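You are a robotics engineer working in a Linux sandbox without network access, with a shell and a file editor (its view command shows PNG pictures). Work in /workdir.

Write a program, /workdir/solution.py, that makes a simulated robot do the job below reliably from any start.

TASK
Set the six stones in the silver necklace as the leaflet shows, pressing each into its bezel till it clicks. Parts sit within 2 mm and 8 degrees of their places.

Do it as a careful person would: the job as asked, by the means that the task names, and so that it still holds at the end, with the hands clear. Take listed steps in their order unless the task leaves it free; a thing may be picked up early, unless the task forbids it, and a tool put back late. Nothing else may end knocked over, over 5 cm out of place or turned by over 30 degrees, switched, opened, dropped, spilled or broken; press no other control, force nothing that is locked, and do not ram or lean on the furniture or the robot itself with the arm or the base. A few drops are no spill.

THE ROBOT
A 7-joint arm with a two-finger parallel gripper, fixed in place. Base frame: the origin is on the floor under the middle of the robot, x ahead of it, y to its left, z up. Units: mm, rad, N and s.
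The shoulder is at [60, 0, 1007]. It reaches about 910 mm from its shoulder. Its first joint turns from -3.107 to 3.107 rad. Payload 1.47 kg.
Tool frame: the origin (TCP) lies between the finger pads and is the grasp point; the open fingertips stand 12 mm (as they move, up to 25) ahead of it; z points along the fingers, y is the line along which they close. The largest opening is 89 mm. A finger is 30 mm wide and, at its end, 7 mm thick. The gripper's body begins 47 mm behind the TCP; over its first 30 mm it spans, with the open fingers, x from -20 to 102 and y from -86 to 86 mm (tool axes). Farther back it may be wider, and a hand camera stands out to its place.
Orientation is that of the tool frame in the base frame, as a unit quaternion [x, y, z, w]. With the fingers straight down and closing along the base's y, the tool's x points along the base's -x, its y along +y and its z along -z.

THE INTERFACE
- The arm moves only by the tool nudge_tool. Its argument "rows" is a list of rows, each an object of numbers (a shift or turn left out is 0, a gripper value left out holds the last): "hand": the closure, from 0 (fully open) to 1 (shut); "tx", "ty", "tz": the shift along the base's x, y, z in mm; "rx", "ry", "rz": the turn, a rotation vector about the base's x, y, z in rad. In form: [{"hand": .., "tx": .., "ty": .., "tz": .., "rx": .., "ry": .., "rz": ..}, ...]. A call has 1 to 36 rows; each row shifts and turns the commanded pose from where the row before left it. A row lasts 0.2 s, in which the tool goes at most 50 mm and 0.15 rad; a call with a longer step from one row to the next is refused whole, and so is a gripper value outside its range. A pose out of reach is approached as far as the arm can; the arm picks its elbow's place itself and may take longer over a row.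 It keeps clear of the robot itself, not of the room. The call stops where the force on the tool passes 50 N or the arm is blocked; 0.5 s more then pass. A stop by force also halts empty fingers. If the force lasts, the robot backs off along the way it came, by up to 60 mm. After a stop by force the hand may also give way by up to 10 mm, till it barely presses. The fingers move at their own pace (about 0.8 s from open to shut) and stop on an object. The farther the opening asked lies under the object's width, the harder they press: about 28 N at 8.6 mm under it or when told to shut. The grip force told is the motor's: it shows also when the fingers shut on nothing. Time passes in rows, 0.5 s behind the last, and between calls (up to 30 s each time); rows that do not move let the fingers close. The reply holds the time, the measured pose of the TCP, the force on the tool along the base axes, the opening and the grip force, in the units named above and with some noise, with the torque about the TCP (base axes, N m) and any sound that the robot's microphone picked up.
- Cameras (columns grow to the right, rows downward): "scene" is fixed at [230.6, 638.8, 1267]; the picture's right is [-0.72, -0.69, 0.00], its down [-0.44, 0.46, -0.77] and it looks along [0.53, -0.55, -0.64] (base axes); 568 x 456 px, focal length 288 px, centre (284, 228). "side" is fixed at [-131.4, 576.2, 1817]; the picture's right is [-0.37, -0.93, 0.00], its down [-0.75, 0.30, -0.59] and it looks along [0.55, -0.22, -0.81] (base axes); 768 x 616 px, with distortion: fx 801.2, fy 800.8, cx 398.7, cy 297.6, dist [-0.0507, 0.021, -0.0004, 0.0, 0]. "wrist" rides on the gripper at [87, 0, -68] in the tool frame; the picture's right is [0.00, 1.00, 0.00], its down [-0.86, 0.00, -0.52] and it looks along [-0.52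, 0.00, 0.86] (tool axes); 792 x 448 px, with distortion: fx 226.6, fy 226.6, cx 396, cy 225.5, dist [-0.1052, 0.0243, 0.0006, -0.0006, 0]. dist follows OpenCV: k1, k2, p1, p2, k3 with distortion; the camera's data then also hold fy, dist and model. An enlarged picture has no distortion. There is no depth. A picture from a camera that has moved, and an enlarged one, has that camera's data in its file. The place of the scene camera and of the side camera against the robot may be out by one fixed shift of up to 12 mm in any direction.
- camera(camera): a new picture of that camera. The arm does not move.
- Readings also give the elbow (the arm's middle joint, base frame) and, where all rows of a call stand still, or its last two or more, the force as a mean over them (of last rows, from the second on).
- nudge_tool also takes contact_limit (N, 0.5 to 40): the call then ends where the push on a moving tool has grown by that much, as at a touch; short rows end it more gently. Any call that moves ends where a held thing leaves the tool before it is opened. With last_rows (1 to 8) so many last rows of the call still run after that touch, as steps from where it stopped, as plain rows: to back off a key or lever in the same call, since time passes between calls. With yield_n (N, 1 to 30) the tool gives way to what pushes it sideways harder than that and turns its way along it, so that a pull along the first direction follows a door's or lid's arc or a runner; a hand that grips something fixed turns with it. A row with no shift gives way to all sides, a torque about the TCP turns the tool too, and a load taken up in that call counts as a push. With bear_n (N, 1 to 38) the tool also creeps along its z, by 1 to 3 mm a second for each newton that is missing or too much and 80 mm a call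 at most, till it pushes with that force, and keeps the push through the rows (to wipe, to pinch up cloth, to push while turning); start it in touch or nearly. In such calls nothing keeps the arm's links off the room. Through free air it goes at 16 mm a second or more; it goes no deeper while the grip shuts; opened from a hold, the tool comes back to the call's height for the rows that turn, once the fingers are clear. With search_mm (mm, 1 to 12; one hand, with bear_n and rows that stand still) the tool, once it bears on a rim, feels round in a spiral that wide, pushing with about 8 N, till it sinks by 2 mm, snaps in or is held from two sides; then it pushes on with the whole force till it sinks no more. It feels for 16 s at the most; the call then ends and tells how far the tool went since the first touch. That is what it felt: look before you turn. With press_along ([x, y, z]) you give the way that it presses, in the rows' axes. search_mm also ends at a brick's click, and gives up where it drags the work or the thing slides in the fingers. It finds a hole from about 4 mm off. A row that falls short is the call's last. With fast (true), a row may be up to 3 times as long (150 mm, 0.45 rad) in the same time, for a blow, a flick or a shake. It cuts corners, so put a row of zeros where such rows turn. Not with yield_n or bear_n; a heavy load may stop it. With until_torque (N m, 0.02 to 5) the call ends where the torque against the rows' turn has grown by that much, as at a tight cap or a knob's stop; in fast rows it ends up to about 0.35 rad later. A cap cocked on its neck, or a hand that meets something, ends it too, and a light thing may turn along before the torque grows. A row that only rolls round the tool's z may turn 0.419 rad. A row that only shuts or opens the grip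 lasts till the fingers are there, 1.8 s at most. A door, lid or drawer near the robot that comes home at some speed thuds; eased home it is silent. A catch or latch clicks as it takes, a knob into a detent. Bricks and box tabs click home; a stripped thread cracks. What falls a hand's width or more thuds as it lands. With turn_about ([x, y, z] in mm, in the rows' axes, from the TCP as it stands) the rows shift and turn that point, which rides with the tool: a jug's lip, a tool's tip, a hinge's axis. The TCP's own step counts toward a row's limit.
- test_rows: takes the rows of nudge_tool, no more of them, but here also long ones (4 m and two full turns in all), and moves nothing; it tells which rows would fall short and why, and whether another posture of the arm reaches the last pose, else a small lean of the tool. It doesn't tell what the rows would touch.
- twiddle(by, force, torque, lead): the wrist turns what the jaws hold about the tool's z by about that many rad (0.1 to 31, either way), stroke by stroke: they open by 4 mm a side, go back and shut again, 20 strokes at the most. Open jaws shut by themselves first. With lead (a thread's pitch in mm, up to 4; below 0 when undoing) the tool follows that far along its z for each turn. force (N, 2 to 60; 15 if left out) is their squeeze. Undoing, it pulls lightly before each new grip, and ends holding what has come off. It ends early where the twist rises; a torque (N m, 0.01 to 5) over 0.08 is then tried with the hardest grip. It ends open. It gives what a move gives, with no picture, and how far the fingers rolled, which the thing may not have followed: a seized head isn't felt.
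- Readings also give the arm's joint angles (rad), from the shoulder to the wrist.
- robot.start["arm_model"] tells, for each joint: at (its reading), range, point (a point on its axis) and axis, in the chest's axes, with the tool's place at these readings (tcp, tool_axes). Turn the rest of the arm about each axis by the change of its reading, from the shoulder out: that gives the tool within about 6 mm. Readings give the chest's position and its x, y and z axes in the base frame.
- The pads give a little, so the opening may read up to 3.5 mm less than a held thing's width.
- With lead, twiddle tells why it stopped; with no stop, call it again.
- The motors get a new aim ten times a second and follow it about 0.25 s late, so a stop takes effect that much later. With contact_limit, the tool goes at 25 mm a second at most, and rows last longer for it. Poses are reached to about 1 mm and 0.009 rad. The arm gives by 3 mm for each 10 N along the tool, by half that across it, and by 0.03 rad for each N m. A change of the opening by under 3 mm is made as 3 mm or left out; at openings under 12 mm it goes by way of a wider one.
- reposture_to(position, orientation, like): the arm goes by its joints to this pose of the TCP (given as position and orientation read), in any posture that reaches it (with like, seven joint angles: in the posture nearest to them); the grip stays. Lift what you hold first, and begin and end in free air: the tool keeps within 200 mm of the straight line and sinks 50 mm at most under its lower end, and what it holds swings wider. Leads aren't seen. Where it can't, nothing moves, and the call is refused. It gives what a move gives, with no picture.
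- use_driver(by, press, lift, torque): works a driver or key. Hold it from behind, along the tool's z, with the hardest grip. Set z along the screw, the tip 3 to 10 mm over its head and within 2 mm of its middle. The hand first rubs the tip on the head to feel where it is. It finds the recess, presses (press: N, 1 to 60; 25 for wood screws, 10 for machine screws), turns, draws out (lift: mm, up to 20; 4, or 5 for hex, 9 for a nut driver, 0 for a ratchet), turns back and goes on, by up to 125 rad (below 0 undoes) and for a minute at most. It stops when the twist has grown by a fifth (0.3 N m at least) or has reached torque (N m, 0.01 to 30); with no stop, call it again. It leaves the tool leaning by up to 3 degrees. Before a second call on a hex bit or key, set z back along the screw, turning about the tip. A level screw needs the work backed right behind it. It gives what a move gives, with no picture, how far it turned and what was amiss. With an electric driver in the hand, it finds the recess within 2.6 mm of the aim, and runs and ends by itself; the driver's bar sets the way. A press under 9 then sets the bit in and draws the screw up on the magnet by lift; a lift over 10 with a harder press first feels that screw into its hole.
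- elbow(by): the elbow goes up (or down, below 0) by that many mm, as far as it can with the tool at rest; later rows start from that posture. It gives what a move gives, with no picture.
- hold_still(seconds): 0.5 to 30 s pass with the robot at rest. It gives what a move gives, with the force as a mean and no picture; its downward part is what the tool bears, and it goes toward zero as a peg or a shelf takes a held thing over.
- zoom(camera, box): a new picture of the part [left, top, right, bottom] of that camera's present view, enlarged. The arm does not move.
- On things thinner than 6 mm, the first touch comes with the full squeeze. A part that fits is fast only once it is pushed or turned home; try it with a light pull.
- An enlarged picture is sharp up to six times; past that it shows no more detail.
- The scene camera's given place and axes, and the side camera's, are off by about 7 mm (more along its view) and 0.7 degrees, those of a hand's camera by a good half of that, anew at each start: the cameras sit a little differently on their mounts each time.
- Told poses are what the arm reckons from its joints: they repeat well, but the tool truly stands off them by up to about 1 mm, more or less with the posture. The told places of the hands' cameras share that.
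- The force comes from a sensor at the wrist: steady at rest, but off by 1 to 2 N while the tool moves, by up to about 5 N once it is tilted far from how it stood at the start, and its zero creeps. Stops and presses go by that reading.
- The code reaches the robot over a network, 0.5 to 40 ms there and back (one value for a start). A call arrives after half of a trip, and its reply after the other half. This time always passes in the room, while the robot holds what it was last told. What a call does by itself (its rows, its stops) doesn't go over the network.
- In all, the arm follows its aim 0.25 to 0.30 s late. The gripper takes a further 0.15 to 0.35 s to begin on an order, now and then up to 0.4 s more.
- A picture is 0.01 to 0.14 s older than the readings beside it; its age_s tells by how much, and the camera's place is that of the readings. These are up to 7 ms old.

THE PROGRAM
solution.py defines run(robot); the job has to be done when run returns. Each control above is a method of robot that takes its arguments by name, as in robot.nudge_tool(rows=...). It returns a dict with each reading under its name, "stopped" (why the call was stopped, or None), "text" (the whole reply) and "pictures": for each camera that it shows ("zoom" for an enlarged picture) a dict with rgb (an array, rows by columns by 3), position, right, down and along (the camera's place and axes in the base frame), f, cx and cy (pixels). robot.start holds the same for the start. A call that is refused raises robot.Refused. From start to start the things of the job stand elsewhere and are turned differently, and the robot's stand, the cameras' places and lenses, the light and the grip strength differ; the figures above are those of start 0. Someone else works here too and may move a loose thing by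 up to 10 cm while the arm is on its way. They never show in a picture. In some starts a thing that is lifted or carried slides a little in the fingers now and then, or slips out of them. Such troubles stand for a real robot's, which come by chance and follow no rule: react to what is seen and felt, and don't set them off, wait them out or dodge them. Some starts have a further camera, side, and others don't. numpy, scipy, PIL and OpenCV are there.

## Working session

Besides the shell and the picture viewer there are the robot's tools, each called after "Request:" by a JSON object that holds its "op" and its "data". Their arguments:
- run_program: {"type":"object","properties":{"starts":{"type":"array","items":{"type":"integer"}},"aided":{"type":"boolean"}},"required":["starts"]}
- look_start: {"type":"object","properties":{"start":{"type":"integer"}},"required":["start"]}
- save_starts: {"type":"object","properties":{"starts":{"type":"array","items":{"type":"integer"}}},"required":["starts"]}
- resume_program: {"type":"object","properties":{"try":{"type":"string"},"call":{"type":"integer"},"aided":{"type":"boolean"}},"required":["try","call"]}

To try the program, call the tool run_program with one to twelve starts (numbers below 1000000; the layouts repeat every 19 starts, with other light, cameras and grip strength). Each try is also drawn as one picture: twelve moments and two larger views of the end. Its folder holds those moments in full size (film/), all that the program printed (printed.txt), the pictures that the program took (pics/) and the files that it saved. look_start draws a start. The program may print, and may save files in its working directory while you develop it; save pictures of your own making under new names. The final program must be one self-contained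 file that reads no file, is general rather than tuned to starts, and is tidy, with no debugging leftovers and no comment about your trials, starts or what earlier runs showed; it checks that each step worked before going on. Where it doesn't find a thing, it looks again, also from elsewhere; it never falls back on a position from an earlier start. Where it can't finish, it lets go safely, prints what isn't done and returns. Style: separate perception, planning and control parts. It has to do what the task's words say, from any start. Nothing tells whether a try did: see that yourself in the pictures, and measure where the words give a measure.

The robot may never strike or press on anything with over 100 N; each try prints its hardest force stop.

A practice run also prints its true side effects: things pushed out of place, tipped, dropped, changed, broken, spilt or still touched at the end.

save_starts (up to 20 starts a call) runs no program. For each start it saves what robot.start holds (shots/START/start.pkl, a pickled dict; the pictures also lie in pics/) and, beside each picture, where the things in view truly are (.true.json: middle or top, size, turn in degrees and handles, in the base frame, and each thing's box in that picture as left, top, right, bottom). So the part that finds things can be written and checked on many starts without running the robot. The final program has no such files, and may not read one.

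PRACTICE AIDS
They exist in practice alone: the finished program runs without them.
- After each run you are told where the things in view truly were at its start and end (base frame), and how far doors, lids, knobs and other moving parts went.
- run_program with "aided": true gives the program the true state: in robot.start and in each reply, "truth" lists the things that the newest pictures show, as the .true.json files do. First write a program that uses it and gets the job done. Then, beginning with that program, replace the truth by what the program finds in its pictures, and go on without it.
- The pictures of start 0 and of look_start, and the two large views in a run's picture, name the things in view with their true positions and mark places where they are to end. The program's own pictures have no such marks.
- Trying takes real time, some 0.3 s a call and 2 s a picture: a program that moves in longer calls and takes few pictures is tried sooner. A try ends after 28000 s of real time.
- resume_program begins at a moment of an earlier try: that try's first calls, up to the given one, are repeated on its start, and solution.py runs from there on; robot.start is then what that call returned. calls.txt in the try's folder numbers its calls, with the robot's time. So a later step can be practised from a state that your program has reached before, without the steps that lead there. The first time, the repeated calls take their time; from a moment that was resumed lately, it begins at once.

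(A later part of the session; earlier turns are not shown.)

```bash
cd /workdir && cat src/f_plan.py
```

```text
# ======================================================================
# Planning
# ======================================================================
# A stance is a pose of the tool with its jaws closing level: the TCP's x, y and z, the heading of the
# hand's camera side, and the pitch, which lifts that side. Most functions take many stances at once.

FULL_OPENING = 88.8
FINGER_HALF = 15.0
CAMERA_PLACE = np.array([87.0, 0.0, -68.0])
CAMERA_AXES = np.array([[0.0, 1.0, 0.0], [-0.856, 0.0, -0.518], [-0.518, 0.0, 0.856]]).T


def tool_axes(stances):
    (cos_h, cos_p), (sin_h, sin_p) = (np.moveaxis(f(stances[..., 3:]), -1, 0) for f in (np.cos, np.sin))
    return np.stack([np.stack([cos_p * cos_h, cos_p * sin_h, sin_p], -1),
                     np.stack([sin_h, -cos_h, np.zeros_like(cos_h)], -1),
                     np.stack([sin_p * cos_h, sin_p * sin_h, -cos_p], -1)], -1)


def tool_pose(stance):
    return Pose(stance[:3], tool_axes(stance))


def placed(stances, points):
    """Where points of the tool frame are in these stances."""
    return points @ np.swapaxes(tool_axes(stances), -1, -2) + stances[..., None, :3]


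def stances_with(point, at, headings, pitches):
    """The stances that bring a point of the tool frame to a place."""
    angles = np.stack(np.broadcast_arrays(headings, pitches), -1)
    axes = tool_axes(np.concatenate([np.zeros(angles.shape[:-1] + (3,)), angles], -1))
    return np.concatenate([at - np.einsum("...ij,...j->...i", axes, point), angles], -1)


def raised(stances, by):
    return stances + np.array([0, 0, by, 0, 0])


def combinations_of(*choices):
    return [a.ravel() for a in np.meshgrid(*choices, indexing="ij")]


def finger_length(opening):
    """How far the fingertips stand ahead of the TCP."""
    return np.interp(opening, (0, 20, 35, 50, 89), (24.9, 25.7, 25.0, 23.2, 12.0))


def make_hand():
    """Points on the hand as rows of x, y, z, the room that each needs, and how it moves with the jaws."""
    def part(xs, ys, zs, room, inner=0.0, outer=0.0, tip=0.0):
        return [(x, side * y, z, room, side * inner, side * outer, tip)
                for x in xs for y in ys for z in zs for side in (1, -1)]

    edge, ends, thirds = np.linspace(-FINGER_HALF, FINGER_HALF, 9), (-FINGER_HALF, FINGER_HALF), (-20, 0, 20)
    rows = part(edge, (0,), (0,), 0, inner=0.5, tip=1) + part(edge, (3.5, 7), (0,), 0, outer=0.5, tip=1)
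    rows += part(ends, (0, 7), (-5,), 0, outer=0.5, tip=1) + part(ends, (0, 12.5), (-10, -18, -26), 0, outer=0.5, tip=1)
    rows += part((0,), (12.5,), (-10,), 0, outer=0.5, tip=1)
    for y, z in ((14, -10), (26, -21), (38, -32), (50, -42), (50, -60)):
        rows += part(thirds, (y,), (z,), 3, outer=0.5)
    for x, z in ((22, -48), (26, -75), (30, -100), (37, -155)):
        rows += part((-x, x), (10, 31, 52), (z,), 5)
    rows += part((77, 111), (7, 21), (-68, -101), 4) + part((50,), (10,), (-85,), 5) + part((-56,), (6, 18), (-86, -123), 4)
    return np.array(rows)


HAND = make_hand()


def hand_points(narrowest, widest):
    """The hand's points in the tool frame, with all that the fingers sweep between two openings."""
    narrowest, widest = (np.asarray(w, float)[..., None] for w in (narrowest, widest))
    y = HAND[:, 1] + HAND[:, 4] * narrowest + HAND[:, 5] * widest
    return np.stack(np.broadcast_arrays(HAND[:, 0], y, HAND[:, 2] + HAND[:, 6] * finger_length(narrowest)), -1)


def by_cost(prior, surcharge, batch=80):
    """Yields (cost, index), cheapest first. The surcharge is worked out only where it can matter."""
    order = np.argsort(prior)[:np.isfinite(prior).sum()]
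    waiting = []
    for start in range(0, len(order), batch):
        part = order[start:start + batch]
        waiting = sorted(waiting + list(zip(prior[part] + surcharge(part), part)))
        bound = prior[order[start + batch]] if start + batch < len(order) else 1e9
        while waiting and waiting[0][0] <= bound:
            yield waiting.pop(0)


class Reach:
    """Which stances the arm takes with its elbow up and its last joint clear of its stops."""
    UPPER_ARM, FOREARM, WRIST_BACK, WRIST_ASIDE, THICKNESS = 297.7, 351.2, 247.0, 76.0, 50.0

    def __init__(self, shoulder):
        self.shoulder = shoulder

    def radius(self, places):
        return np.linalg.norm(places[..., :2] - self.shoulder[:2], axis=-1)

    def outward(self, places):
        return np.arctan2(places[..., 1] - self.shoulder[1], places[..., 0] - self.shoulder[0])

    def spin(self, stances):
        return stances[..., 3] - self.outward(stances)

    def unwound(self, stances):
        """The same poses, with the headings that the last joint comes to without a full turn."""
        stances = stances.copy()
        stances[..., 3] = self.outward(stances) + wrap(self.spin(stances))
        return stances

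    def joints(self, stances):
        """The end of the hand's axis, the wrist and the elbow."""
        along = tool_axes(stances)[..., 2]
        end = wrist = stances[..., :3] - self.WRIST_BACK * along
        for _ in range(4):
            span = np.linalg.norm(wrist - self.shoulder, axis=-1, keepdims=True)
            line = (wrist - self.shoulder) / span
            ahead = np.minimum((span ** 2 + self.UPPER_ARM ** 2 - self.FOREARM ** 2) / (2 * span), self.UPPER_ARM)
            elbow = self.shoulder + ahead * line + np.sqrt(self.UPPER_ARM ** 2 - ahead ** 2) * unit(UP - line[..., 2:] * line)
            back = elbow - wrist
            wrist = end + self.WRIST_ASIDE * unit(back - along * (back * along).sum(-1, keepdims=True))
        return end, wrist, elbow

    def allows(self, stances):
        end, wrist, elbow = self.joints(stances)
        axes = tool_axes(stances)
        aside = np.einsum("...i,...ij->...j", end - wrist, axes)
        twist = np.arctan2(aside[..., 1], aside[..., 0])
        span = np.linalg.norm(wrist - self.shoulder, axis=-1)
        straight = (unit(wrist - elbow) * axes[..., 2]).sum(-1) > np.cos(28 * DEG)
        return ((span < 641) & (self.radius(wrist) > 215) & ~straight
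                & (np.abs(twist) < 152 * DEG) & (np.abs(twist - self.spin(stances)) < 75 * DEG))

    def points(self, stances):
        """Points on the undersides of the wrist and the forearm."""
        end, wrist, elbow = self.joints(stances)
        middles = [0.8 * end + 0.2 * stances[..., :3], end, wrist, 0.7 * wrist + 0.3 * elbow]
        ways = np.array([-UP] + [unit(level(i * np.pi / 4) - UP * (i % 2)) for i in range(8)])
        return np.concatenate([middle[..., None, :] + self.THICKNESS * ways for middle in middles], -2)


@dataclass
class Grip:
    """A way to take a stone."""
    stance: np.ndarray
    width: float
    opening: float
    stone: Stone

    @cached_property
    def held(self):
        """The stone in the tool frame."""
        return Stone(self.stone.cut, tool_pose(self.stance).inverse() @ self.stone.pose)

    def as_made(self, place):
        """The grip that results with the TCP at this place; the jaws centre the stone."""
        miss = tool_pose(self.stance).local(place) * [1, 0, 1]
        return Grip(np.r_[tool_pose(self.stance).apply(miss), self.stance[3:]], self.width, self.opening, self.stone)


@dataclass
class Move:
    """A stone's way from where it lies to where it is let go."""
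    grip: Grip
    release: np.ndarray
    cost: float


def pinch(stone, hand_heading):
    """The two points where jaws of that heading meet a stone, and the cost of their being askew; or None."""
    across = level(hand_heading - np.pi / 2) @ stone.pose.R
    slant = np.arcsin(min(abs(across[2]), 1.0))
    if slant > 68 * DEG:
        return stone.pose.apply(np.outer((1, -1), UP) * STONE_HEIGHT / 2), 0.3 + (np.pi / 2 - slant)
    if slant > 25 * DEG:
        return None
    across, outline = unit(across[:2]), stone.cut.outline
    weights = np.exp(np.outer((1, -1), outline @ across) / 0.2)
    feet = weights @ outline / weights.sum(1, keepdims=True)
    height = (STONE_WALL * (1 + np.clip(2 * stone.pose.R[2, 2], -1, 1)) - STONE_HEIGHT) / 2
    return stone.pose.apply(at_height(feet, height)), 1.5 * slant + 1.2 * angle_between(feet[0] - feet[1], across)


class Planner:
    """Chooses stances and routes that keep clear of what stands on the bench."""
    PITCHES = np.array([-40, -32, -24, -12, 0, 12, 24, 35, 45, 55, 63]) * DEG
    ALL_ROUND = np.arange(0, 360, 15) * DEG
    RELEASE_GAP = 6.0        # the jaws open by this much to let go
    ROUTE_ROOM = 10.0
    CEILING = 235.0          # over the table

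    def __init__(self, reach, bench, without=None):
        self.reach, self.bench = reach, bench
        self.ground = bench.ground
        self.tall, self.small = (Ground(-1e4, slabs) for slabs in bench.obstacles(without))
        self.everything = self.ground.plus(self.tall.slabs + self.small.slabs)

    def body(self, stances, tool_points):
        """The points of the hand, of what it holds and of the forearm, and the room that each needs."""
        arm = self.reach.points(stances)
        room = np.r_[HAND[:, 3], np.zeros(tool_points.shape[-2] - len(HAND)), np.full(arm.shape[-2], 10.0)]
        return np.concatenate([placed(stances, tool_points), arm], -2), room

    def crowding(self, stances, narrowest, widest, extra_room=0.0):
        """A cost for coming near things; infinite where the hand would run into one."""
        points, room = self.body(stances, hand_points(narrowest, widest))
        ground, tall, small = ((things.distance(points) - room).min(-1) - extra_room
                               for things in (self.ground, self.tall, self.small))
        cost = 0.025 * np.maximum(7 - tall, 0) ** 2 + 0.15 * np.maximum(3 - small, 0) + 0.3 * np.maximum(1.3 - ground, 0)
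        return np.where((ground < 0.6) | (tall < -7), np.inf, cost)

    def effort(self, stances, start):
        """A small cost for turning the hand far; infinite out of reach."""
        cost = 0.02 * np.abs(stances[..., 3] - start[..., 3]) + 0.1 * np.maximum(np.abs(self.reach.spin(stances)) - 2.2, 0)
        return np.where(self.reach.allows(stances), cost, np.inf)

    # ---- Routes ----

    def route(self, start, goal, opening, held=None):
        """Stances that lead straight up, across as low as is clear, and straight down; or None."""
        tool_points = hand_points(opening, opening)
        if held is not None:
            tool_points = np.vstack([tool_points, held.points[::3]])
        upright = [stance * [1, 1, 1, 1, 0] for stance in (start, goal)]
        middle = np.mean(upright, 0)
        middle[:3] -= 90 * level(self.reach.outward(middle))
        for via in ([], upright, [upright[0], middle, upright[1]]):
            path = self.lifted(spaced([start] + via + [goal], 24.0, 0.14), tool_points)
            allowed = self.reach.allows(path)
            highest = max(self.ground.table_z + self.CEILING, start[2] + 1)
            if allowed[allowed.argmax():].all() and path[:, 2].max() <= highest:
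                return np.vstack([path[:1], path[:1], path, path[-1:], path[-1:], goal])
        return None

    def lifted(self, path, tool_points):
        """The path raised to the lowest arch that clears everything."""
        points, room = self.body(path, tool_points)
        room = room + self.ROUTE_ROOM
        lift = (self.everything.height(points, room) + room - points[..., 2]).max(-1)
        needed = np.maximum(path[:, 2], ndimage.maximum_filter1d(path[:, 2] + lift, 3))
        index = np.arange(len(path))
        chords = [np.interp(index, (a, b), needed[[a, b]], -np.inf, -np.inf) for a in index for b in index[a + 1:]]
        path[:, 2] = np.max(chords + [needed], 0)
        return path

    # ---- Places to look from ----

    def lookouts(self, target, height, slant, bearings, start):
        """For each bearing, the best stance that puts the camera there with the target in sight, and its cost."""
        eye_z = self.ground.table_z + height
        found = []
        for bearing in bearings:
            eye = at_height(target + level(bearing) * np.tan(slant) * (eye_z - target[2]), eye_z)
            offsets, pitches = combinations_of(np.array([0, 35, -35, 70, -70, 110, -110, 145, -145, 180]) * DEG,
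                                               np.array([0, 15, 30]) * DEG)
            stances = self.reach.unwound(stances_with(CAMERA_PLACE, eye, bearing + offsets, pitches))
            sight = (target - eye) @ tool_axes(stances) @ CAMERA_AXES
            right, down = sight[:, :2].T / np.maximum(sight[:, 2], 1e-3)
            shown = (np.abs(right) < 1.0) & (down > -0.7) & (down < np.where(np.abs(right) < 0.2, 0.3, 0.05))
            ray = target + np.linspace(0.15, 0.9, 16)[:, None] * (eye - target)
            hidden = np.maximum(14 - self.everything.distance(ray[1:]).min(), 0) / 10
            prior = np.where(shown, self.effort(stances, start) + 0.1 * np.abs(offsets) + 0.3 * pitches + hidden, np.inf)
            best = next(by_cost(prior, lambda i: self.crowding(stances[i], FULL_OPENING, FULL_OPENING, 12.0), 4), None)
            if best:
                found.append((bearing, stances[best[1]], best[0]))
        return found

    def views_from_above(self, target, height, start):
        """Stances for a view from nearly straight above, the best first."""
        bearings = start[3] + np.arange(0, 360, 60) * DEG
        return [c[1] for c in sorted(self.lookouts(target, height, 6 * DEG, bearings, start), key=lambda c: c[2])]

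    def views_all_round(self, target, height, slant, count, start, offset):
        """Stances for views from all sides, in the order to take them."""
        def cost(choice):
            apart = [abs(wrap(a[0] - b[0])) for a, b in itertools.combinations(choice, 2)]
            return sum(c[2] for c in choice) + np.sum(1.5 / np.array(apart))

        bearings = self.reach.outward(target) + offset + np.arange(0, 360, 30) * DEG
        around = self.lookouts(target, height, slant, bearings, start)
        around = min(itertools.combinations(around, min(count, len(around))), key=cost)
        stances = sorted((c[1] for c in around), key=lambda stance: stance[3])
        return stances[::-1] if stances and abs(stances[-1][3] - start[3]) < abs(stances[0][3] - start[3]) else stances

    # ---- Taking stones and letting them go ----

    def grips(self, stone, headings, pitches, shifts, depths, failed):
        """All ways to take the stone with these choices: stances, widths, openings and first costs."""
        parts = [np.zeros((0, 8))]
        for hand_heading in headings:
            touch, skew = pinch(stone, hand_heading) or (None, None)
            if touch is None:
                continue
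            across = level(hand_heading - np.pi / 2)
            extent = stone.points @ across
            width, length = np.ptp(extent), finger_length(np.ptp(extent))
            middle = touch.mean(0) + across * ((extent.max() + extent.min()) / 2 - touch.mean(0) @ across)
            pitch, shift, depth, gap = combinations_of(pitches, shifts, depths, (12.0, 5.0))
            stances = stances_with(np.stack([shift, 0 * shift, length - depth], -1), middle, hand_heading, pitch)
            on_pads = (touch - stances[:, None, :3]) @ tool_axes(stances)
            bite = np.minimum(length - on_pads[..., 2], FINGER_HALF - np.abs(on_pads[..., 0])).min(1)
            cost = skew + 0.12 * np.maximum(4 - bite, 0) + 0.006 * np.abs(shift) + 0.03 * (12 - gap)
            usable = (bite > 2.2) & (stances[:, 2] - fingers_below(pitch, width) > self.ground.table_z + 0.6)
            parts.append(np.column_stack([stances, np.full(len(gap), width), width + gap, cost])[usable])
        table = np.vstack(parts)
        stances = self.reach.unwound(table[:, :5])
        for earlier in failed:
            table[:, 7] += 0.7 * (np.abs(stances - earlier) < [20, 20, 20, 0.4, 0.3]).all(1)
        return stances, table[:, 5], table[:, 6], table[:, 7]

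    def moves(self, stone, grips, start, release_for):
        """The cheapest few moves with unlike grips."""
        stances, widths, openings, prior = grips
        moves, tried = [], set()
        for cost, i in by_cost(prior + self.effort(stances, start),
                               lambda part: self.crowding(stances[part], widths[part], openings[part])):
            kind = tuple(np.round(stances[i, 3:], 2))
            if kind not in tried:
                tried.add(kind)
                grip = Grip(stances[i], widths[i], openings[i], stone)
                moves += [Move(grip, release, cost + extra) for extra, release in release_for(grip)]
            if len(moves) >= 10 or len(tried) >= 16:
                break
        return sorted(moves, key=lambda move: move.cost)

    def setting_moves(self, stone, bezel, start, failed):
        """Ways to carry an upright stone into its bezel."""
        yaw = heading(stone.pose.R[:, 0])
        headings = [yaw + angle + side for angle in stone.cut.grip_angles for side in (np.pi / 2, -np.pi / 2)]
        stances, widths, openings, prior = self.grips(stone, headings, np.array([0, 12, 24]) * DEG,
                                                      (0, 4, -4, 8, -8, 11.5, -11.5), (4.0, 2.8), failed)
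        grips = stances, widths, openings, prior + 3 * stances[:, 4]
        return self.moves(stone, grips, start, lambda grip: self.seatings(grip, bezel, grip.stance)[:1])

    def seatings(self, grip, bezel, start):
        """The stances that lay a held stone in its bezel, as (cost, stance), cheapest first."""
        seat, count = bezel.seat(self.bench.block), bezel.cut.symmetry or 24
        turns = heading(seat.R[:, 0]) - heading(grip.stone.pose.R[:, 0]) + np.arange(count) * 2 * np.pi / count
        stances = self.reach.unwound(stances_with(grip.held.pose.p, seat.p, grip.stance[3] + turns, grip.stance[4]))
        costs = self.effort(stances, start) + self.crowding(raised(stances, 1.0), grip.width, grip.width + self.RELEASE_GAP)
        return [(costs[i], stances[i]) for i in np.argsort(costs) if np.isfinite(costs[i])]

    def turning_moves(self, stone, start, failed):
        """Ways to lay a stone down in a roomy place, as near to upright as the wrist can turn it."""
        axis = stone.pose.R[:, 2]
        base = heading(axis) if abs(axis[2]) < 0.99 else heading(stone.pose.R[:, 0])
        stances, widths, openings, prior = self.grips(stone, base + self.ALL_ROUND, self.PITCHES,
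                                                      np.arange(-12, 13, 3), (2.6, 4.0, 6.5), failed)
        held = (stone.points[::4] - stances[:, None, :3]) @ tool_axes(stances)
        hope = np.min([self.landing(stone.cut, held, axis @ tool_axes(stances), widths, pitch) for pitch in self.PITCHES], 0)
        grips = stances, widths, openings, prior + hope + 0.05 * np.abs(stances[:, 4])

        def release_for(grip):
            return list(itertools.islice(self.releases(grip, grip.stance), 1))

        return self.moves(stone, grips, start, release_for)

    @staticmethod
    def landing(cut, points, axis, width, pitch):
        """The cost of letting a stone go at that pitch: the turns that it will still need, and its fall.

        The stone's points and axis are in the tool frame.
        """
        up = np.array([np.sin(pitch), 0.0, -np.cos(pitch)])
        tilt = np.arccos(np.clip(axis @ up, -1, 1)) / DEG
        heights = points @ up
        fall = np.maximum(heights.min(-1) + fingers_below(pitch, width), 0)
        on_end = np.maximum(np.ptp(heights, axis=-1) - cut.width(cut.grip_angles[0]), 0) * (np.abs(tilt - 90) < 30)
        return (np.interp(tilt, (0, 30, 42, 70, 90, 97, 110, 150, 170), (0, 0.15, 0.35, 0.9, 1.3, 1.8, 3.0, 3.2, 2.8))
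                + 0.04 * fall + 0.04 * on_end + 0.05 * abs(pitch))

    def releases(self, grip, start):
        """Yields (cost beyond the best pitch's, stance) for laying a held stone down, cheapest first."""
        held = grip.held
        spots, spot_costs = self.roomy_spots
        landings = np.array([self.landing(held.cut, held.points, held.pose.R[:, 2], grip.width, p) for p in self.PITCHES])
        below = np.array([max(-(held.points @ [np.sin(p), 0, -np.cos(p)]).min(), fingers_below(p, grip.width))
                          for p in self.PITCHES])
        spot, headings, pitch = combinations_of(np.arange(len(spots)), self.ALL_ROUND, np.arange(len(self.PITCHES)))
        stances = self.reach.unwound(stances_with(held.pose.p, spots[spot], headings, self.PITCHES[pitch]))
        stances[:, 2] = spots[spot, 2] + below[pitch]
        sideways = np.abs(np.abs(self.reach.spin(stances)) - np.pi / 2)
        prior = (landings[pitch] - landings.min() + spot_costs[spot] + self.effort(stances, start) + 0.05 * sideways
                 + 0.001 * np.linalg.norm(stances[:, :2] - start[:2], axis=1))
        for cost, i in by_cost(prior, lambda part: self.crowding(raised(stances[part], 1.5), grip.width, grip.width + 12), 40):
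            yield cost, stances[i]

    @cached_property
    def roomy_spots(self):
        """Level places on the table or the pad with room all round, and a cost for each."""
        grid = Grid(self.bench.middle, 330, 6.0)
        heights = self.everything.height(grid.xy)
        room = np.max([-grid.outside(np.abs(heights - z) < 0.5)
                       for z in (self.ground.table_z, self.ground.table_z + PAD_HEIGHT)], 0)
        edge = -self.bench.clutter.grid.read(self.bench.clutter.grid.outside(self.bench.clutter.table), grid.xy)
        cost = (0.02 * np.maximum(55 - room, 0) + 0.03 * np.maximum(90 - edge, 0)
                + 0.004 * np.maximum(np.abs(self.reach.radius(grid.xy) - 520) - 100, 0))
        cost[room < 22] = np.inf
        spots, costs = [], []
        while len(spots) < 14 and np.isfinite(cost.min()):
            best = np.unravel_index((cost - 0.001 * room).argmin(), cost.shape)
            spots.append(at_height(grid.xy[best], heights[best]))
            costs.append(cost[best])
            cost[np.linalg.norm(grid.xy - grid.xy[best], axis=-1) < 40] = np.inf
        return np.reshape(spots, (-1, 3)), np.array(costs)

    def poke(self, point, start):
        """The stance that puts the shut fingertips on a point, as (cost, stance), or None."""
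        headings, pitches = combinations_of(start[3] + self.ALL_ROUND, np.array([0, 12, 24]) * DEG)
        tips = np.stack([-FINGER_HALF * np.sign(pitches), 0 * pitches, finger_length(0 * pitches)], -1)
        stances = self.reach.unwound(stances_with(tips, point, headings, pitches))
        best = next(by_cost(self.effort(stances, start) + 3 * pitches,
                            lambda part: self.crowding(raised(stances[part], 3.0), 0.0, 0.0), 6), None)
        return best and (best[0], stances[best[1]])


def fingers_below(pitch, opening):
    """How far the fingers' lowest corner is under the TCP."""
    return finger_length(opening) * np.cos(pitch) + FINGER_HALF * np.abs(np.sin(pitch))


def spaced(stances, step, swing):
    """The stances with more between them, so that no shift or turn is longer than these."""
    path = [stances[0]]
    for a, b in zip(stances, stances[1:]):
        count = max(np.linalg.norm((b - a)[:3]) / step, np.linalg.norm((b - a)[3:]) / swing, 1)
        path += list(np.linspace(a, b, int(np.ceil(count)) + 1)[1:])
```

```bash
cd /workdir && cat src/g_control.py src/h_job.py
```

```text
# ======================================================================
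# Control
# ======================================================================

class Setback(Exception):
    """A step did not go as planned."""


class Arm:
    """The robot's arm, gripper and hand camera. Every move starts from the measured pose."""
    SQUEEZE = 9.0            # the opening asked lies this far under a stone's width

    def __init__(self, robot):
        self.robot, self.reading = robot, robot.start
        chest = Pose(np.array(robot.start["chest position"], float), np.array(robot.start["chest axes"], float).T)
        self.reach = Reach(chest.apply(np.array(robot.start["arm_model"]["point"][1], float)))
        self.clicks = 0

    @property
    def pose(self):
        return Pose(np.array(self.reading["position"], float), Rotation.from_quat(self.reading["orientation"]).as_matrix())

    @property
    def stance(self):
        pose = self.pose
        wound = self.reach.outward(pose.p) - self.reading["joint angles"][6]
        return np.r_[pose.p, wound + wrap(heading(pose.R[:, 1]) + np.pi / 2 - wound), np.arctan2(pose.R[2, 0], -pose.R[2, 2])]

    @property
    def opening(self):
        return self.reading["gripper_width"]

    def holds(self, width):
        return abs(self.opening - width) < 4.5 and self.reading["grip_force"] > 8.0

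    def note(self, reply):
        self.reading = reply
        self.clicks += any(word in str(reply.get("heard", "")) for word in ("snap", "click"))
        return reply["stopped"]

    def nudge(self, rows, **options):
        """Runs the rows, and gives the reason if they were stopped."""
        for first in range(0, len(rows), 36):
            if self.note(self.robot.nudge_tool(rows=rows[first:first + 36], **options)):
                break
        return self.reading["stopped"]

    def rows_through(self, stances):
        poses = [self.pose] + [tool_pose(stance) for stance in stances]
        return [dict(zip(("tx", "ty", "tz", "rx", "ry", "rz"), map(float, np.r_[b.p - a.p, rotvec_of(b.R @ a.R.T)])))
                for a, b in zip(poses, poses[1:])]

    def can_follow(self, path):
        """Whether the arm would pass through all these stances."""
        picks = np.unique(np.linspace(0, len(path) - 1, 36).round().astype(int))
        return "fall short" not in self.robot.test_rows(rows=self.rows_through(path[picks]))["text"]

    def follow(self, path):
        stopped = self.nudge(self.rows_through(spaced([self.stance] + list(path), 40.0, 0.145)[1:]) + [{}])
        if stopped or np.linalg.norm(self.pose.p - path[-1][:3]) > 12:
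            raise Setback(f"a move was cut short ({stopped or 'out of reach'})")

    def rise(self, by):
        self.nudge([{"tz": by / np.ceil(by / 12)}] * int(np.ceil(by / 12)) + [{}])

    def lower(self, stance, beyond=0.0, step=2.0):
        """Lines up over a stance and goes down to it and `beyond`, but stops at a touch.

        Gives how far above the stance the tool stayed.
        """
        here, goal = self.stance, raised(stance, -beyond)
        rows = self.rows_through(spaced([here, np.r_[goal[:2], here[2], goal[3:]], goal], step, 0.05)[1:])
        if np.abs(here - goal)[3:].max() < 0.012:
            rows = [{key: row[key] for key in ("tx", "ty", "tz")} for row in rows]
        self.nudge(rows + [{}], contact_limit=2.5)
        return self.pose.p[2] - stance[2]

    def open_to(self, opening):
        self.nudge([{"hand": float(np.clip(1 - opening / FULL_OPENING, 0, 1))}])

    def grasp(self, width):
        self.open_to(width - self.SQUEEZE)
        self.nudge([{}])

    def feel_for_hole(self):
        self.nudge([{}] * 4, bear_n=6, search_mm=4, press_along=[0, 0, -1])

    def bear_down(self, force):
        self.nudge([{}] * 7, bear_n=force, press_along=[0, 0, -1])

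    def raise_elbow(self):
        self.note(self.robot.elbow(by=300))

    def picture(self, camera="wrist"):
        return self.robot.camera(camera=camera)["pictures"][camera]

    def enlarged(self, box):
        return self.robot.zoom(camera="wrist", box=box)["pictures"]["zoom"]


# ======================================================================
# The job
# ======================================================================

class Job:
    TRIES = 14               # for each stone
    HOVER = 9.0              # the height from which a stone is lowered into its bezel

    def __init__(self, robot):
        self.arm = Arm(robot)
        self.start_views = {name: View(picture) for name, picture in robot.start["pictures"].items()}
        self.lens = View(robot.start["pictures"]["wrist"])
        self.lens_on_tool = self.arm.pose.inverse() @ self.lens.told
        self.mount, self.bench, self.planner = np.zeros(6), None, None
        self.failed_grips, self.duds = [], []

    # ---- Looking ----

    def wide_view(self):
        return View(self.arm.picture(), self.mount)

    def close_view(self, target, half):
        """An enlarged view of what lies within `half` of the target."""
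        self.lens.pose = self.arm.pose @ self.lens_on_tool
        reach = max(half * self.lens.focal[0] / self.lens.pose.local(target)[2], 37.0)
        size = np.array(self.lens.rgb.shape[1::-1])
        middle = np.clip(self.lens.project(target), 30, size - 30)
        box = np.r_[np.maximum(middle - reach, 0), np.minimum(middle + reach, size)]
        return View(self.arm.enlarged([int(edge) for edge in box]), self.mount)

    def replan(self, without=None):
        self.planner = Planner(self.arm.reach, self.bench, without)

    def travel(self, goal, held=None):
        path = self.planner.route(self.arm.stance, goal, self.arm.opening, held)
        if path is None or not self.arm.can_follow(path):
            raise Setback("no clear way")
        self.arm.follow(path)

    def visit(self, stances):
        """Goes to each stance that it can get to, and yields there."""
        self.arm.open_to(FULL_OPENING)
        for stance in stances:
            try:
                self.travel(stance)
            except Setback:
                continue
            yield stance

    def find_block(self):
        """A rough pose of the block: from the first pictures, else from a sweep, and checked from above."""
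        def places():
            guesses = sorted((g for view in self.start_views.values() for g in block_guesses(view)), key=lambda g: -g[0])
            for _, guess in guesses[:3]:
                yield guess.p + UP * 175 - 60 * level(self.arm.reach.outward(guess.p))
            for bearing in np.array([20, 50, 80, -10, -40]) * DEG:
                yield at_height(self.arm.reach.shoulder + 420 * level(bearing), start[2])

        start = self.arm.stance
        for place in places():
            here, outward = self.arm.stance, self.arm.reach.outward(place)
            spin = np.clip(self.arm.reach.spin(here), -2.0, 2.0)
            self.arm.follow([np.r_[here[:2], place[2], here[3] - self.arm.reach.spin(here) + spin, 0.0],
                             np.r_[place, outward + spin, 0.2]])
            for _, guess in block_guesses(self.wide_view())[:1]:
                return guess
        raise Setback("the necklace's block was not found")

    def get_bearings(self):
        """Finds the block, the table's height and how the camera truly sits on the hand."""
        self.arm.open_to(FULL_OPENING)
        self.arm.raise_elbow()
        block = self.find_block()
        outward = self.arm.reach.outward(block.p)
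        place = block.p + UP * 165 - 30 * level(outward)
        way = np.sign(self.arm.reach.spin(self.arm.stance)) or 1.0
        wide, close = [], []
        for spin, pitch in ((125, 0), (45, 22), (-45, 0), (-125, 22)):
            self.arm.follow([np.r_[place, outward + way * spin * DEG, pitch * DEG]])
            wide.append(self.wide_view())
            close.append(self.close_view(block.p, 115))
        block, self.mount, share = calibrate(close, block, height_known=False)
        if share < 0.4:
            raise Setback("the block's outline was not clear")
        for view in wide:
            view.remount(self.mount)
        self.bench = Bench(block, wide)
        self.bench.update(wide, block.p, 440)
        self.replan()

        self.arm.open_to(0.0)
        heights = []
        for side in (-way, way):
            spot = block.apply(np.array([45.0 * side, -50.0, 0.0]))
            stance = self.planner.poke(spot, np.r_[spot, outward + side * 1.4, 0.0])
            if stance is not None:
                self.travel(raised(stance[1], 20.0))
                close.append(self.wide_view())
                heights.append(self.arm.lower(stance[1], 6.0))
                self.arm.rise(20.0)
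        heights = [height for height in heights if abs(height) < 4.5]
        if not heights:
            raise Setback("the block's top was not felt where it was seen")
        self.bench.block, self.mount, share = calibrate(close, block.shifted(UP * np.mean(heights)), height_known=True)
        if share < 0.35:
            raise Setback("the block's outline was not clear")
        self.replan()

    def survey(self, target, offset=0.0):
        """Looks the table over round a place."""
        self.arm.raise_elbow()
        stances = self.planner.views_all_round(target, 255.0, 30 * DEG, 4, self.arm.stance, offset)
        views = [self.wide_view() for _ in self.visit(stances)]
        if len(views) < 2:
            raise Setback("no place to look from")
        self.bench.update(views, target, 330 if len(views) > 3 else 120)
        self.replan()

    def inspect(self, sighting, offset):
        """Looks at a sighting from above and from three sides. Gives the stone, or None."""
        def nearest(sightings, reach):
            places = [s.place for s in sightings if s.cut is cut and s.score > 0.4 and bench.is_loose(s.place)]
            found = min(places, key=lambda p: np.linalg.norm(p - place), default=place)
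            return found if np.linalg.norm(found - place) < reach else place

        cut, place, bench = sighting.cut, sighting.place, self.bench
        wide, close = [], []
        for _ in self.visit(self.planner.views_from_above(place, 195.0, self.arm.stance)):
            wide.append(self.wide_view())
            place = nearest(spot_stones(wide, bench.tint, bench.ground, place, 120), 120)
            close.append(self.close_view(place, 28))
            break
        for _ in self.visit(self.planner.views_all_round(place, 195.0, 41 * DEG, 3, self.arm.stance, offset)):
            wide.append(self.wide_view())
            close.append(self.close_view(place, 28))
        if len(wide) < 2:
            raise Setback("no place to look from")
        bench.update(wide, place, 200 if len(wide) > 3 else 60)
        self.replan()
        place = nearest(bench.sightings, 15)
        stone, lead = fit_stone(close, bench.tint, cut, place, bench.ground)
        if stone is None or stone.misfit > 0.36 or lead < 1.2 or np.linalg.norm((stone.pose.p - place)[:2]) > 12:
            self.duds.append(place)
            return None
        return stone

    def find_stone(self, cut, near, attempt):
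        """A loose stone of that cut, the one nearest to a place first; or None after a new survey."""
        def cost(sighting):
            misses = sum(np.linalg.norm((place - sighting.place)[:2]) < 8 for place in self.duds)
            return 0.2 * misses - min(sighting.score, 0.7) + 0.0003 * np.linalg.norm((sighting.place - near)[:2])

        sighting = min((s for s in self.bench.sightings if s.cut is cut), key=cost, default=None)
        if sighting is not None and cost(sighting) < -0.2:
            return self.inspect(sighting, attempt * 10 * DEG)
        targets = (near, self.bench.middle, self.bench.block.p, (self.bench.pad or self.bench.block).p)
        self.survey(at_height(targets[attempt % len(targets)], self.bench.table_z), attempt * 10 * DEG)
        return None

    # ---- Handling ----

    def choose(self, moves):
        """The first of the moves that the arm can make from here, or None."""
        for move in moves:
            grip = move.grip
            to_stone = self.planner.route(self.arm.stance, grip.stance, grip.opening)
            to_release = self.planner.route(grip.stance, move.release, grip.width, grip.held)
            if to_stone is not None and to_release is not None and self.arm.can_follow(np.vstack([to_stone, to_release])):
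                return move
        return None

    def take(self, grip):
        """Picks a stone up. Gives the grip as it truly came about."""
        stone = grip.stone
        self.failed_grips.append(grip.stance)
        self.arm.open_to(grip.opening)
        clear = stone.points[:, 2].max() + 6 + fingers_below(grip.stance[4], grip.width)
        self.travel(raised(grip.stance, clear - grip.stance[2]))
        if not stone_is_there(self.close_view(stone.pose.p, 28), self.bench.tint, stone):
            raise Setback("the stone is no longer where it was")
        if self.arm.lower(grip.stance, 0.2) > 1.8:
            raise Setback("the fingers met something on the way down")
        if self.arm.reading["stopped"]:
            self.arm.rise(0.6)
        grip = grip.as_made(self.arm.pose.p)
        self.arm.grasp(grip.width)
        if not self.arm.holds(grip.width):
            raise Setback("the fingers did not close on the stone")
        self.failed_grips.pop()
        self.bench.forget(stone.pose.p)
        return grip

    def check_hold(self, grip):
        if not self.arm.holds(grip.width):
            raise Setback("the stone left the fingers")

    def let_go(self, grip, gap):
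        """Opens the fingers, lets the stone come to rest between them, and draws them up."""
        self.arm.open_to(grip.width + gap)
        self.arm.nudge([{}] * 3)
        self.bench.sightings.append(Sighting(grip.stone.cut, self.arm.pose.apply(grip.held.pose.p), 1.0))
        self.arm.rise(24.0)
        self.replan()

    def lay_down(self, grip, release):
        self.travel(raised(release, 7.0), grip.held)
        self.check_hold(grip)
        self.arm.lower(release, 3.0, 1.0)
        self.let_go(grip, 7.0)

    def lay_aside(self, grip):
        """Lays a held stone down at the best place that the arm can get to."""
        for _, release in itertools.islice(self.planner.releases(grip, self.arm.stance), 8):
            path = self.planner.route(self.arm.stance, release, grip.width, grip.held)
            if path is not None and self.arm.can_follow(path):
                return self.lay_down(grip, release)
        raise Setback("no place to lay the stone down")

    def hover_over(self, grip, bezel):
        """Brings the held stone over its bezel, wherever the block now is. Gives the stance that seats it."""
        seat = None
        for _ in range(5):
            seats = self.planner.seatings(grip, bezel, self.arm.stance)
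            if not seats:
                break
            if seat is not None and np.abs(seats[0][1] - seat).max() < 2.0:
                return seats[0][1]
            seat = seats[0][1]
            self.travel(raised(seat, self.HOVER), grip.held)
            self.check_hold(grip)
            block = track_block([self.wide_view()], self.bench.block)
            if block is None:
                self.arm.rise(120.0)
                block, seat = track_block([self.wide_view()], self.bench.block), None
            self.bench.block = block or self.bench.block
            self.replan(grip.stone)
        return None

    def insert(self, grip, bezel):
        """Lays the held stone in its bezel. Where it will not go in, it is laid aside instead."""
        seat = self.hover_over(grip, bezel)
        if seat is not None:
            short = self.arm.lower(seat, 0.7, 1.5)
            if short > 1.0:
                self.arm.feel_for_hole()
                short = self.arm.pose.p[2] - seat[2]
            self.check_hold(grip)
            if short < 2.0 and np.linalg.norm((self.arm.pose.p - seat[:3])[:2]) < 5.0:
                self.let_go(grip, Planner.RELEASE_GAP)
                return True
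            self.arm.rise(self.HOVER + 3)
        self.lay_aside(grip)
        return False

    def press(self, bezel):
        """Presses the stone that lies in a bezel till it clicks. Tells whether it is home."""
        top = bezel.seat(self.bench.block).p + UP * STONE_HEIGHT / 2
        self.bench.forget(top)
        self.replan(Stone(bezel.cut, bezel.seat(self.bench.block)))
        poke = self.planner.poke(top, self.arm.stance)
        if poke is None:
            raise Setback("the bezel is out of reach")
        stance, clicks = poke[1], self.arm.clicks

        self.arm.open_to(0.0)
        if (np.abs(self.arm.stance - raised(stance, 16.0)) > [13, 13, 12, 0.1, 0.1]).any():
            self.travel(raised(stance, 8.0))
        before = after = self.arm.lower(stance, 4.0, 1.5)
        if -2.4 < before < 2.6:
            for force in (20, 27, 34):
                self.arm.bear_down(force)
                if self.arm.clicks > clicks:
                    break
            self.arm.rise(16.0)
            after = self.arm.lower(stance, 4.0, 1.5)
        self.arm.rise(16.0)
        home = -2.6 < after < (0.3 if self.arm.clicks > clicks else -0.8)
        if home:
            self.bench.filled.append(bezel)
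        else:
            self.bench.sightings.append(Sighting(bezel.cut, top - UP * 5, 1.0))
        self.replan()
        return home

    def recover(self):
        """After a setback: lets go of what is held close over the ground, and draws the hand up."""
        if self.arm.reading["grip_force"] > 8.0 and self.arm.opening > 9.0:
            here = self.arm.stance
            self.arm.lower(raised(here, self.bench.table_z + fingers_below(here[4], self.arm.opening) - here[2]))
        if self.arm.opening < 60:
            self.arm.open_to(min(self.arm.opening + 10, 45))
        self.arm.rise(25.0)

    def advance(self, stone, open_bezels, pressed_at):
        """Takes a stone one step on its way. Gives the place where it should be afterwards."""
        bench, start = self.bench, self.arm.stance
        for bezel in open_bezels:
            if stone.lies_in(bezel, bench.block) and bezel not in pressed_at:
                pressed_at.append(bezel)
                self.press(bezel)
                return stone.pose.p
        self.replan(stone)
        if stone.tilt < 6 * DEG:
            for bezel in open_bezels:
                move = self.choose(m for m in self.planner.setting_moves(stone, bezel, start, self.failed_grips) if m.cost < 1.5)
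                if move is not None:
                    pressed_at.clear()
                    if self.insert(self.take(move.grip), bezel):
                        self.press(bezel)
                    return self.arm.pose.p
        move = self.choose(self.planner.turning_moves(stone, start, self.failed_grips))
        if move is None:
            self.duds.append(stone.pose.p)
            raise Setback("no way to take the stone")
        self.lay_down(self.take(move.grip), move.release)
        return self.arm.pose.p

    def set_stone(self, cut):
        """Fills one more bezel of that cut. Tells whether it did."""
        done, near, pressed_at = len(self.bench.filled), self.arm.reach.shoulder, []
        for attempt in range(self.TRIES):
            try:
                stone = self.find_stone(cut, near if attempt else self.bench.middle, attempt)
                if stone is not None:
                    near = stone.pose.p
                    near = self.advance(stone, [b for b in BEZELS if b.cut is cut and b not in self.bench.filled], pressed_at)
            except Setback as setback:
                print(f"{cut.name}: {setback}")
                self.recover()
                self.replan()
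                near = self.arm.pose.p
            if len(self.bench.filled) > done:
                return True
        return False

    def run(self):
        """Does the job, and gives the bezels that stayed empty."""
        for _ in range(3):
            try:
                self.get_bearings()
                self.survey(at_height((self.bench.pad or self.bench.block).p, self.bench.table_z))
                break
            except Setback as setback:
                print(f"Getting my bearings: {setback}")
                self.arm.rise(30.0)
        else:
            return list(BEZELS)
        for bezel in BEZELS:
            if not self.set_stone(bezel.cut):
                break
        self.arm.rise(100.0)
        self.arm.open_to(FULL_OPENING)
        return [bezel for bezel in BEZELS if bezel not in self.bench.filled]


def run(robot):
    empty = Job(robot).run()
    for bezel in empty:
        print(f"Not done: the {bezel.cut.name} stone is not set in the {bezel.name} bezel.")
    if not empty:
        print("All six stones are set.")
```

```bash
cd /workdir && cat dev.py mk.sh ed.py off.py; cat mont.py
```

```text
# ---------------- development wrapper (not part of the final program) ----------------
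import pickle, time, traceback, functools
np.set_printoptions(precision=2, suppress=True, linewidth=200)
DEV = dict(n=0, truth={}, log=[], t0=time.time(), c0=time.process_time(), pics=0, arm=None)
def say(*a): print(f"[{DEV['n']:4d} {time.time()-DEV['t0']:4.0f}s]", *a)
class Tap:
    def __init__(s, r):
        s.r = r; s.Refused = r.Refused; s.start = r.start; s.keep('start', {}, r.start)
    def keep(s, name, kw, rep):
        DEV['log'].append((name, kw, {k: ({c: {a: b for a, b in p.items() if a != 'rgb'} for c, p in v.items()} if k == 'pictures' else v) for k, v in rep.items()}))
        if rep.get('truth') and rep.get('pictures'): DEV['truth'] = rep['truth']; DEV.setdefault('truths', []).append(rep['truth'])
        if rep.get('heard') or rep.get('stopped') and 'changed by as much' not in rep['stopped'] and 'it sank and bears' not in rep['stopped']: say('    ~', name, 'heard', rep.get('heard'), 'stop', (rep.get('stopped') or '')[:130])
    def __getattr__(s, name):
        def f(**kw):
            rep = getattr(s.r, name)(**kw); DEV['n'] += 1; DEV['pics'] += name in ('camera', 'zoom'); s.keep(name, kw, rep); return rep
        return f
def truth_near(name, p):
    for T in DEV.get('truths', [])[::-1][:4]:
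        c = [t for t in T if t['name'].startswith(name)]
        if c:
            t = min(c, key=lambda t: np.linalg.norm(np.array(t['centre']) - p))
            if np.linalg.norm(np.array(t['centre']) - p) < 30: return f"| truth d={p - t['centre']} tilt {t['tilt']} yaw {t['yaw']}"
    return ''
def fs(s): return f"({s[0]:.1f},{s[1]:.1f},{s[2]:.1f} spin {DEV['arm'].reach.spin(s)/DEG:.0f} pitch {s[4]/DEG:.0f})"
def hook(owner, name, show):
    old = owner[name] if isinstance(owner, dict) else getattr(owner, name)
    @functools.wraps(old)
    def new(*a, **k):
        c = time.process_time(); r = old(*a, **k)
        try: m = show(r, *a, **k)
        except Exception as e: m = 'LOGERR ' + repr(e)
        if m is not None: say(name, m, f'<{time.process_time()-c:.1f}>' if time.process_time()-c > 4 else '')
        return r
    if isinstance(owner, dict): owner[name] = new
    else: setattr(owner, name, new)
G = globals()
hook(G, 'calibrate', lambda r, *a, **k: f"{r[0].p} yaw {heading(r[0].R[:,0])/DEG:.2f} mount {r[1][:3]} {r[1][3:]/DEG} share {r[2]:.2f}")
hook(G, 'fit_block', lambda r, v, b, *a: f"n{len(v)} d={r[0].p-b.p} dyaw {wrap(heading(r[0].R[:,0])-heading(b.R[:,0]))/DEG:.2f} share {r[1]:.2f}" if len(v) == 1 or r[1] < 0.35 else None)
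hook(G, 'fit_stone', lambda r, v, *a: f"n{len(v)} none" if r[0] is None else f"n{len(v)} {r[0].cut.name} {r[0].pose.p} tilt {r[0].tilt/DEG:.0f} yaw {heading(r[0].pose.R[:,0])/DEG:.1f} misfit {r[0].misfit:.2f} lead {r[1]:.1f} " + truth_near(r[0].cut.name, r[0].pose.p))
hook(G, 'stone_is_there', lambda r, *a: None if r else 'NO')
hook(Bench, 'update', lambda r, s, v, a, rad: f"n{len(v)} r{rad} pad {None if s.pad is None else s.pad.p[:2].round(0)} " + ' '.join(f"{x.cut.name[0]}({x.place[0]:.0f},{x.place[1]:.0f}){x.score:.2f}" for x in s.sightings))
def show_move(m, s, moves):
    if m is None: return 'NONE'
    t = angle_between(tool_axes(m.release) @ m.grip.held.pose.R[:, 2], UP) / DEG
    return f"cost {m.cost:.2f} grip {fs(m.grip.stance)} w {m.grip.width:.1f}/{m.grip.opening:.1f} held {m.grip.held.pose.p} -> {fs(m.release)} tilt {t:.0f}"
hook(Job, 'choose', show_move)
hook(Planner, 'turning_moves', lambda r, *a: f"{len(r)} costs {np.array([m.cost for m in r[:5]])}")
hook(Planner, 'setting_moves', lambda r, *a: f"{len(r)} costs {np.array([m.cost for m in r[:5]])}")
hook(Planner, 'route', lambda r, s, a, b, *k: f"NONE {fs(a)} -> {fs(b)}" if r is None else None)
hook(Planner, 'views_all_round', lambda r, s, t, h, sl, n, *a: f"only {len(r)}" if len(r) < n else None)
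hook(Arm, 'can_follow', lambda r, s, p: None if r else f"NO {fs(p[0])} -> {fs(p[-1])} j {s.reading['joint angles']} " + DEV['log'][-1][2]['text'][:260].replace('\n', ' '))
hook(Arm, 'lower', lambda r, s, z, *a: f"short {r:.2f} off {s.stance[:2]-z[:2]} {'STOP' if s.reading['stopped'] else ''}")
hook(Arm, 'grasp', lambda r, s, w: f"want {w:.1f} got {s.opening} force {s.reading['grip_force']} j {s.reading['joint angles']}")
hook(Arm, 'feel_for_hole', lambda r, s: f"at {fs(s.stance)} w {s.opening} " + str(s.reading['stopped'])[18:50])
hook(Arm, 'bear_down', lambda r, s, f: f"{f} z {s.pose.p[2]:.1f} F {s.reading['wrist_force']}")
hook(Job, 'hover_over', lambda r, s, g, b: f"{b.name} {None if r is None else fs(r)} w {s.arm.opening}")
hook(Job, 'press', lambda r, s, b: f"{b.name} HOME={r} =========")
_Arm_init = Arm.__init__
def _init(s, r): _Arm_init(s, r); DEV['arm'] = s
Arm.__init__ = _init
_run = run
def run(robot):
    try: _run(Tap(robot))
    except Exception: traceback.print_exc(file=__import__('sys').stdout)
    say('END pics', DEV['pics'], 'cpu', round(time.process_time() - DEV['c0']), 'sim', DEV['arm'].reading['time_s'])
    pickle.dump(DEV['log'], open('calls.pkl', 'wb'))
    print(' ' * 2500)
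#!/bin/bash
cd /workdir; cat src/*.py dev.py $1 > solution.py; python3 -m pyflakes solution.py 2>/dev/null | head; python3 -c "import ast;ast.parse(open('solution.py').read())"; wc -l solution.py
P={k:f'/workdir/src/{n}.py' for k,n in dict(A='a_models',B='b_percept',C='c_stones',D='d_survey',E='e_bench',F='f_plan',G='g_control',H='h_job').items()}; P['dev']='/workdir/dev.py'
def sub(k,a,b):
    s=open(P[k]).read(); assert s.count(a)==1,(k,s.count(a),a); open(P[k],'w').write(s.replace(a,b))
def between(k,a,b,new):
    s=open(P[k]).read(); assert s.count(a)==1,(k,s.count(a),a); i=s.index(a); j=s.index(b,i+1) if b else len(s); open(P[k],'w').write(s[:i]+new+s[j:])
"""offline helpers: load current sources and the views of a run"""
import glob,pickle,json,os,sys,time
exec(''.join(open(f).read() for f in sorted(glob.glob('/workdir/src/*.py'))))
from mont import montage
np.set_printoptions(precision=2,suppress=True,linewidth=200)
class Run:
    def __init__(s,name):
        s.d='/workdir/runs/'+name; s.L=pickle.load(open(s.d+'/calls.pkl','rb'))
        files=sorted(glob.glob(s.d+'/pics/*.json'),key=lambda f:int(os.path.basename(f).split('_')[0])); s.file={}
        files=[f for f in files if not f.endswith('.true.json') and not os.path.basename(f).startswith('000')]
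        calls=[i for i,(n,k,r) in enumerate(s.L) if i and r.get('pictures')]
        assert len(calls)==len(files),(len(calls),len(files))
        s.file=dict(zip(calls,files)); s.mount=np.zeros(6)
        for l in open(s.d+'/printed.txt'):
            if ' calibrate ' in l:
                import re; g=re.findall(r'\[([^\[\]]*)\]',l); f=lambda t:np.array(t.split(),float)
                s.mount=np.r_[f(g[2]),f(g[3])*DEG]; s.block=flat_pose(*f(g[1]),float(l.split('yaw ')[1].split()[0])*DEG)
    def view(s,i):
        p=dict(list(s.L[i][2]['pictures'].values())[0]); p['rgb']=cv2.imread(s.file[i][:-5]+'.png')[...,::-1].copy(); return View(p,s.mount)
    def last(s,upto,kind,n): return [i for i in s.file if i<=upto and s.L[i][0]==kind][-n:]
    def views(s,upto,kind,n): return [s.view(i) for i in s.last(upto,kind,n)]
    def truth(s,upto):
        T={}
        for i in sorted(s.file):
            if i<=upto:
                new={}
                for t in s.L[i][2].get('truth',[]): new.setdefault(t['name'],[]).append(t)
                T.update({k:v for k,v in new.items() if len(v)>=len(T.get(k,[]))})
        return sum(T.values(),[])
    def updates(s):
        import re
        return [(int(m[1]),int(m[2]),int(m[3])) for m in re.finditer(r'\[ *(\d+) +\d+s\] update n(\d+) r(\d+)',open(s.d+'/printed.txt').read())]
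def heights_picture(G,centre,half,cell=1.0,top=120):
    g=Grid(centre,half,cell); H=G.height(g.xy)-G.table_z
    im=cv2.applyColorMap(np.clip(np.sqrt(H/top)*255,0,255).astype(np.uint8),cv2.COLORMAP_TURBO)[...,::-1].copy()
    return im,g
import pickle,sys,cv2,numpy as np
def montage(ims,cols,size,out):
    t=[]
    for im in ims:
        h,w=im.shape[:2]; s=min(size[0]/w,size[1]/h)
        r=cv2.resize(im,(int(w*s),int(h*s)),interpolation=cv2.INTER_AREA); c=np.zeros((size[1],size[0],3),np.uint8); c[:r.shape[0],:r.shape[1]]=r; t.append(c)
    while len(t)%cols: t.append(t[0]*0)
    cv2.imwrite(out,np.vstack([np.hstack(t[i:i+cols]) for i in range(0,len(t),cols)])[...,::-1])
```

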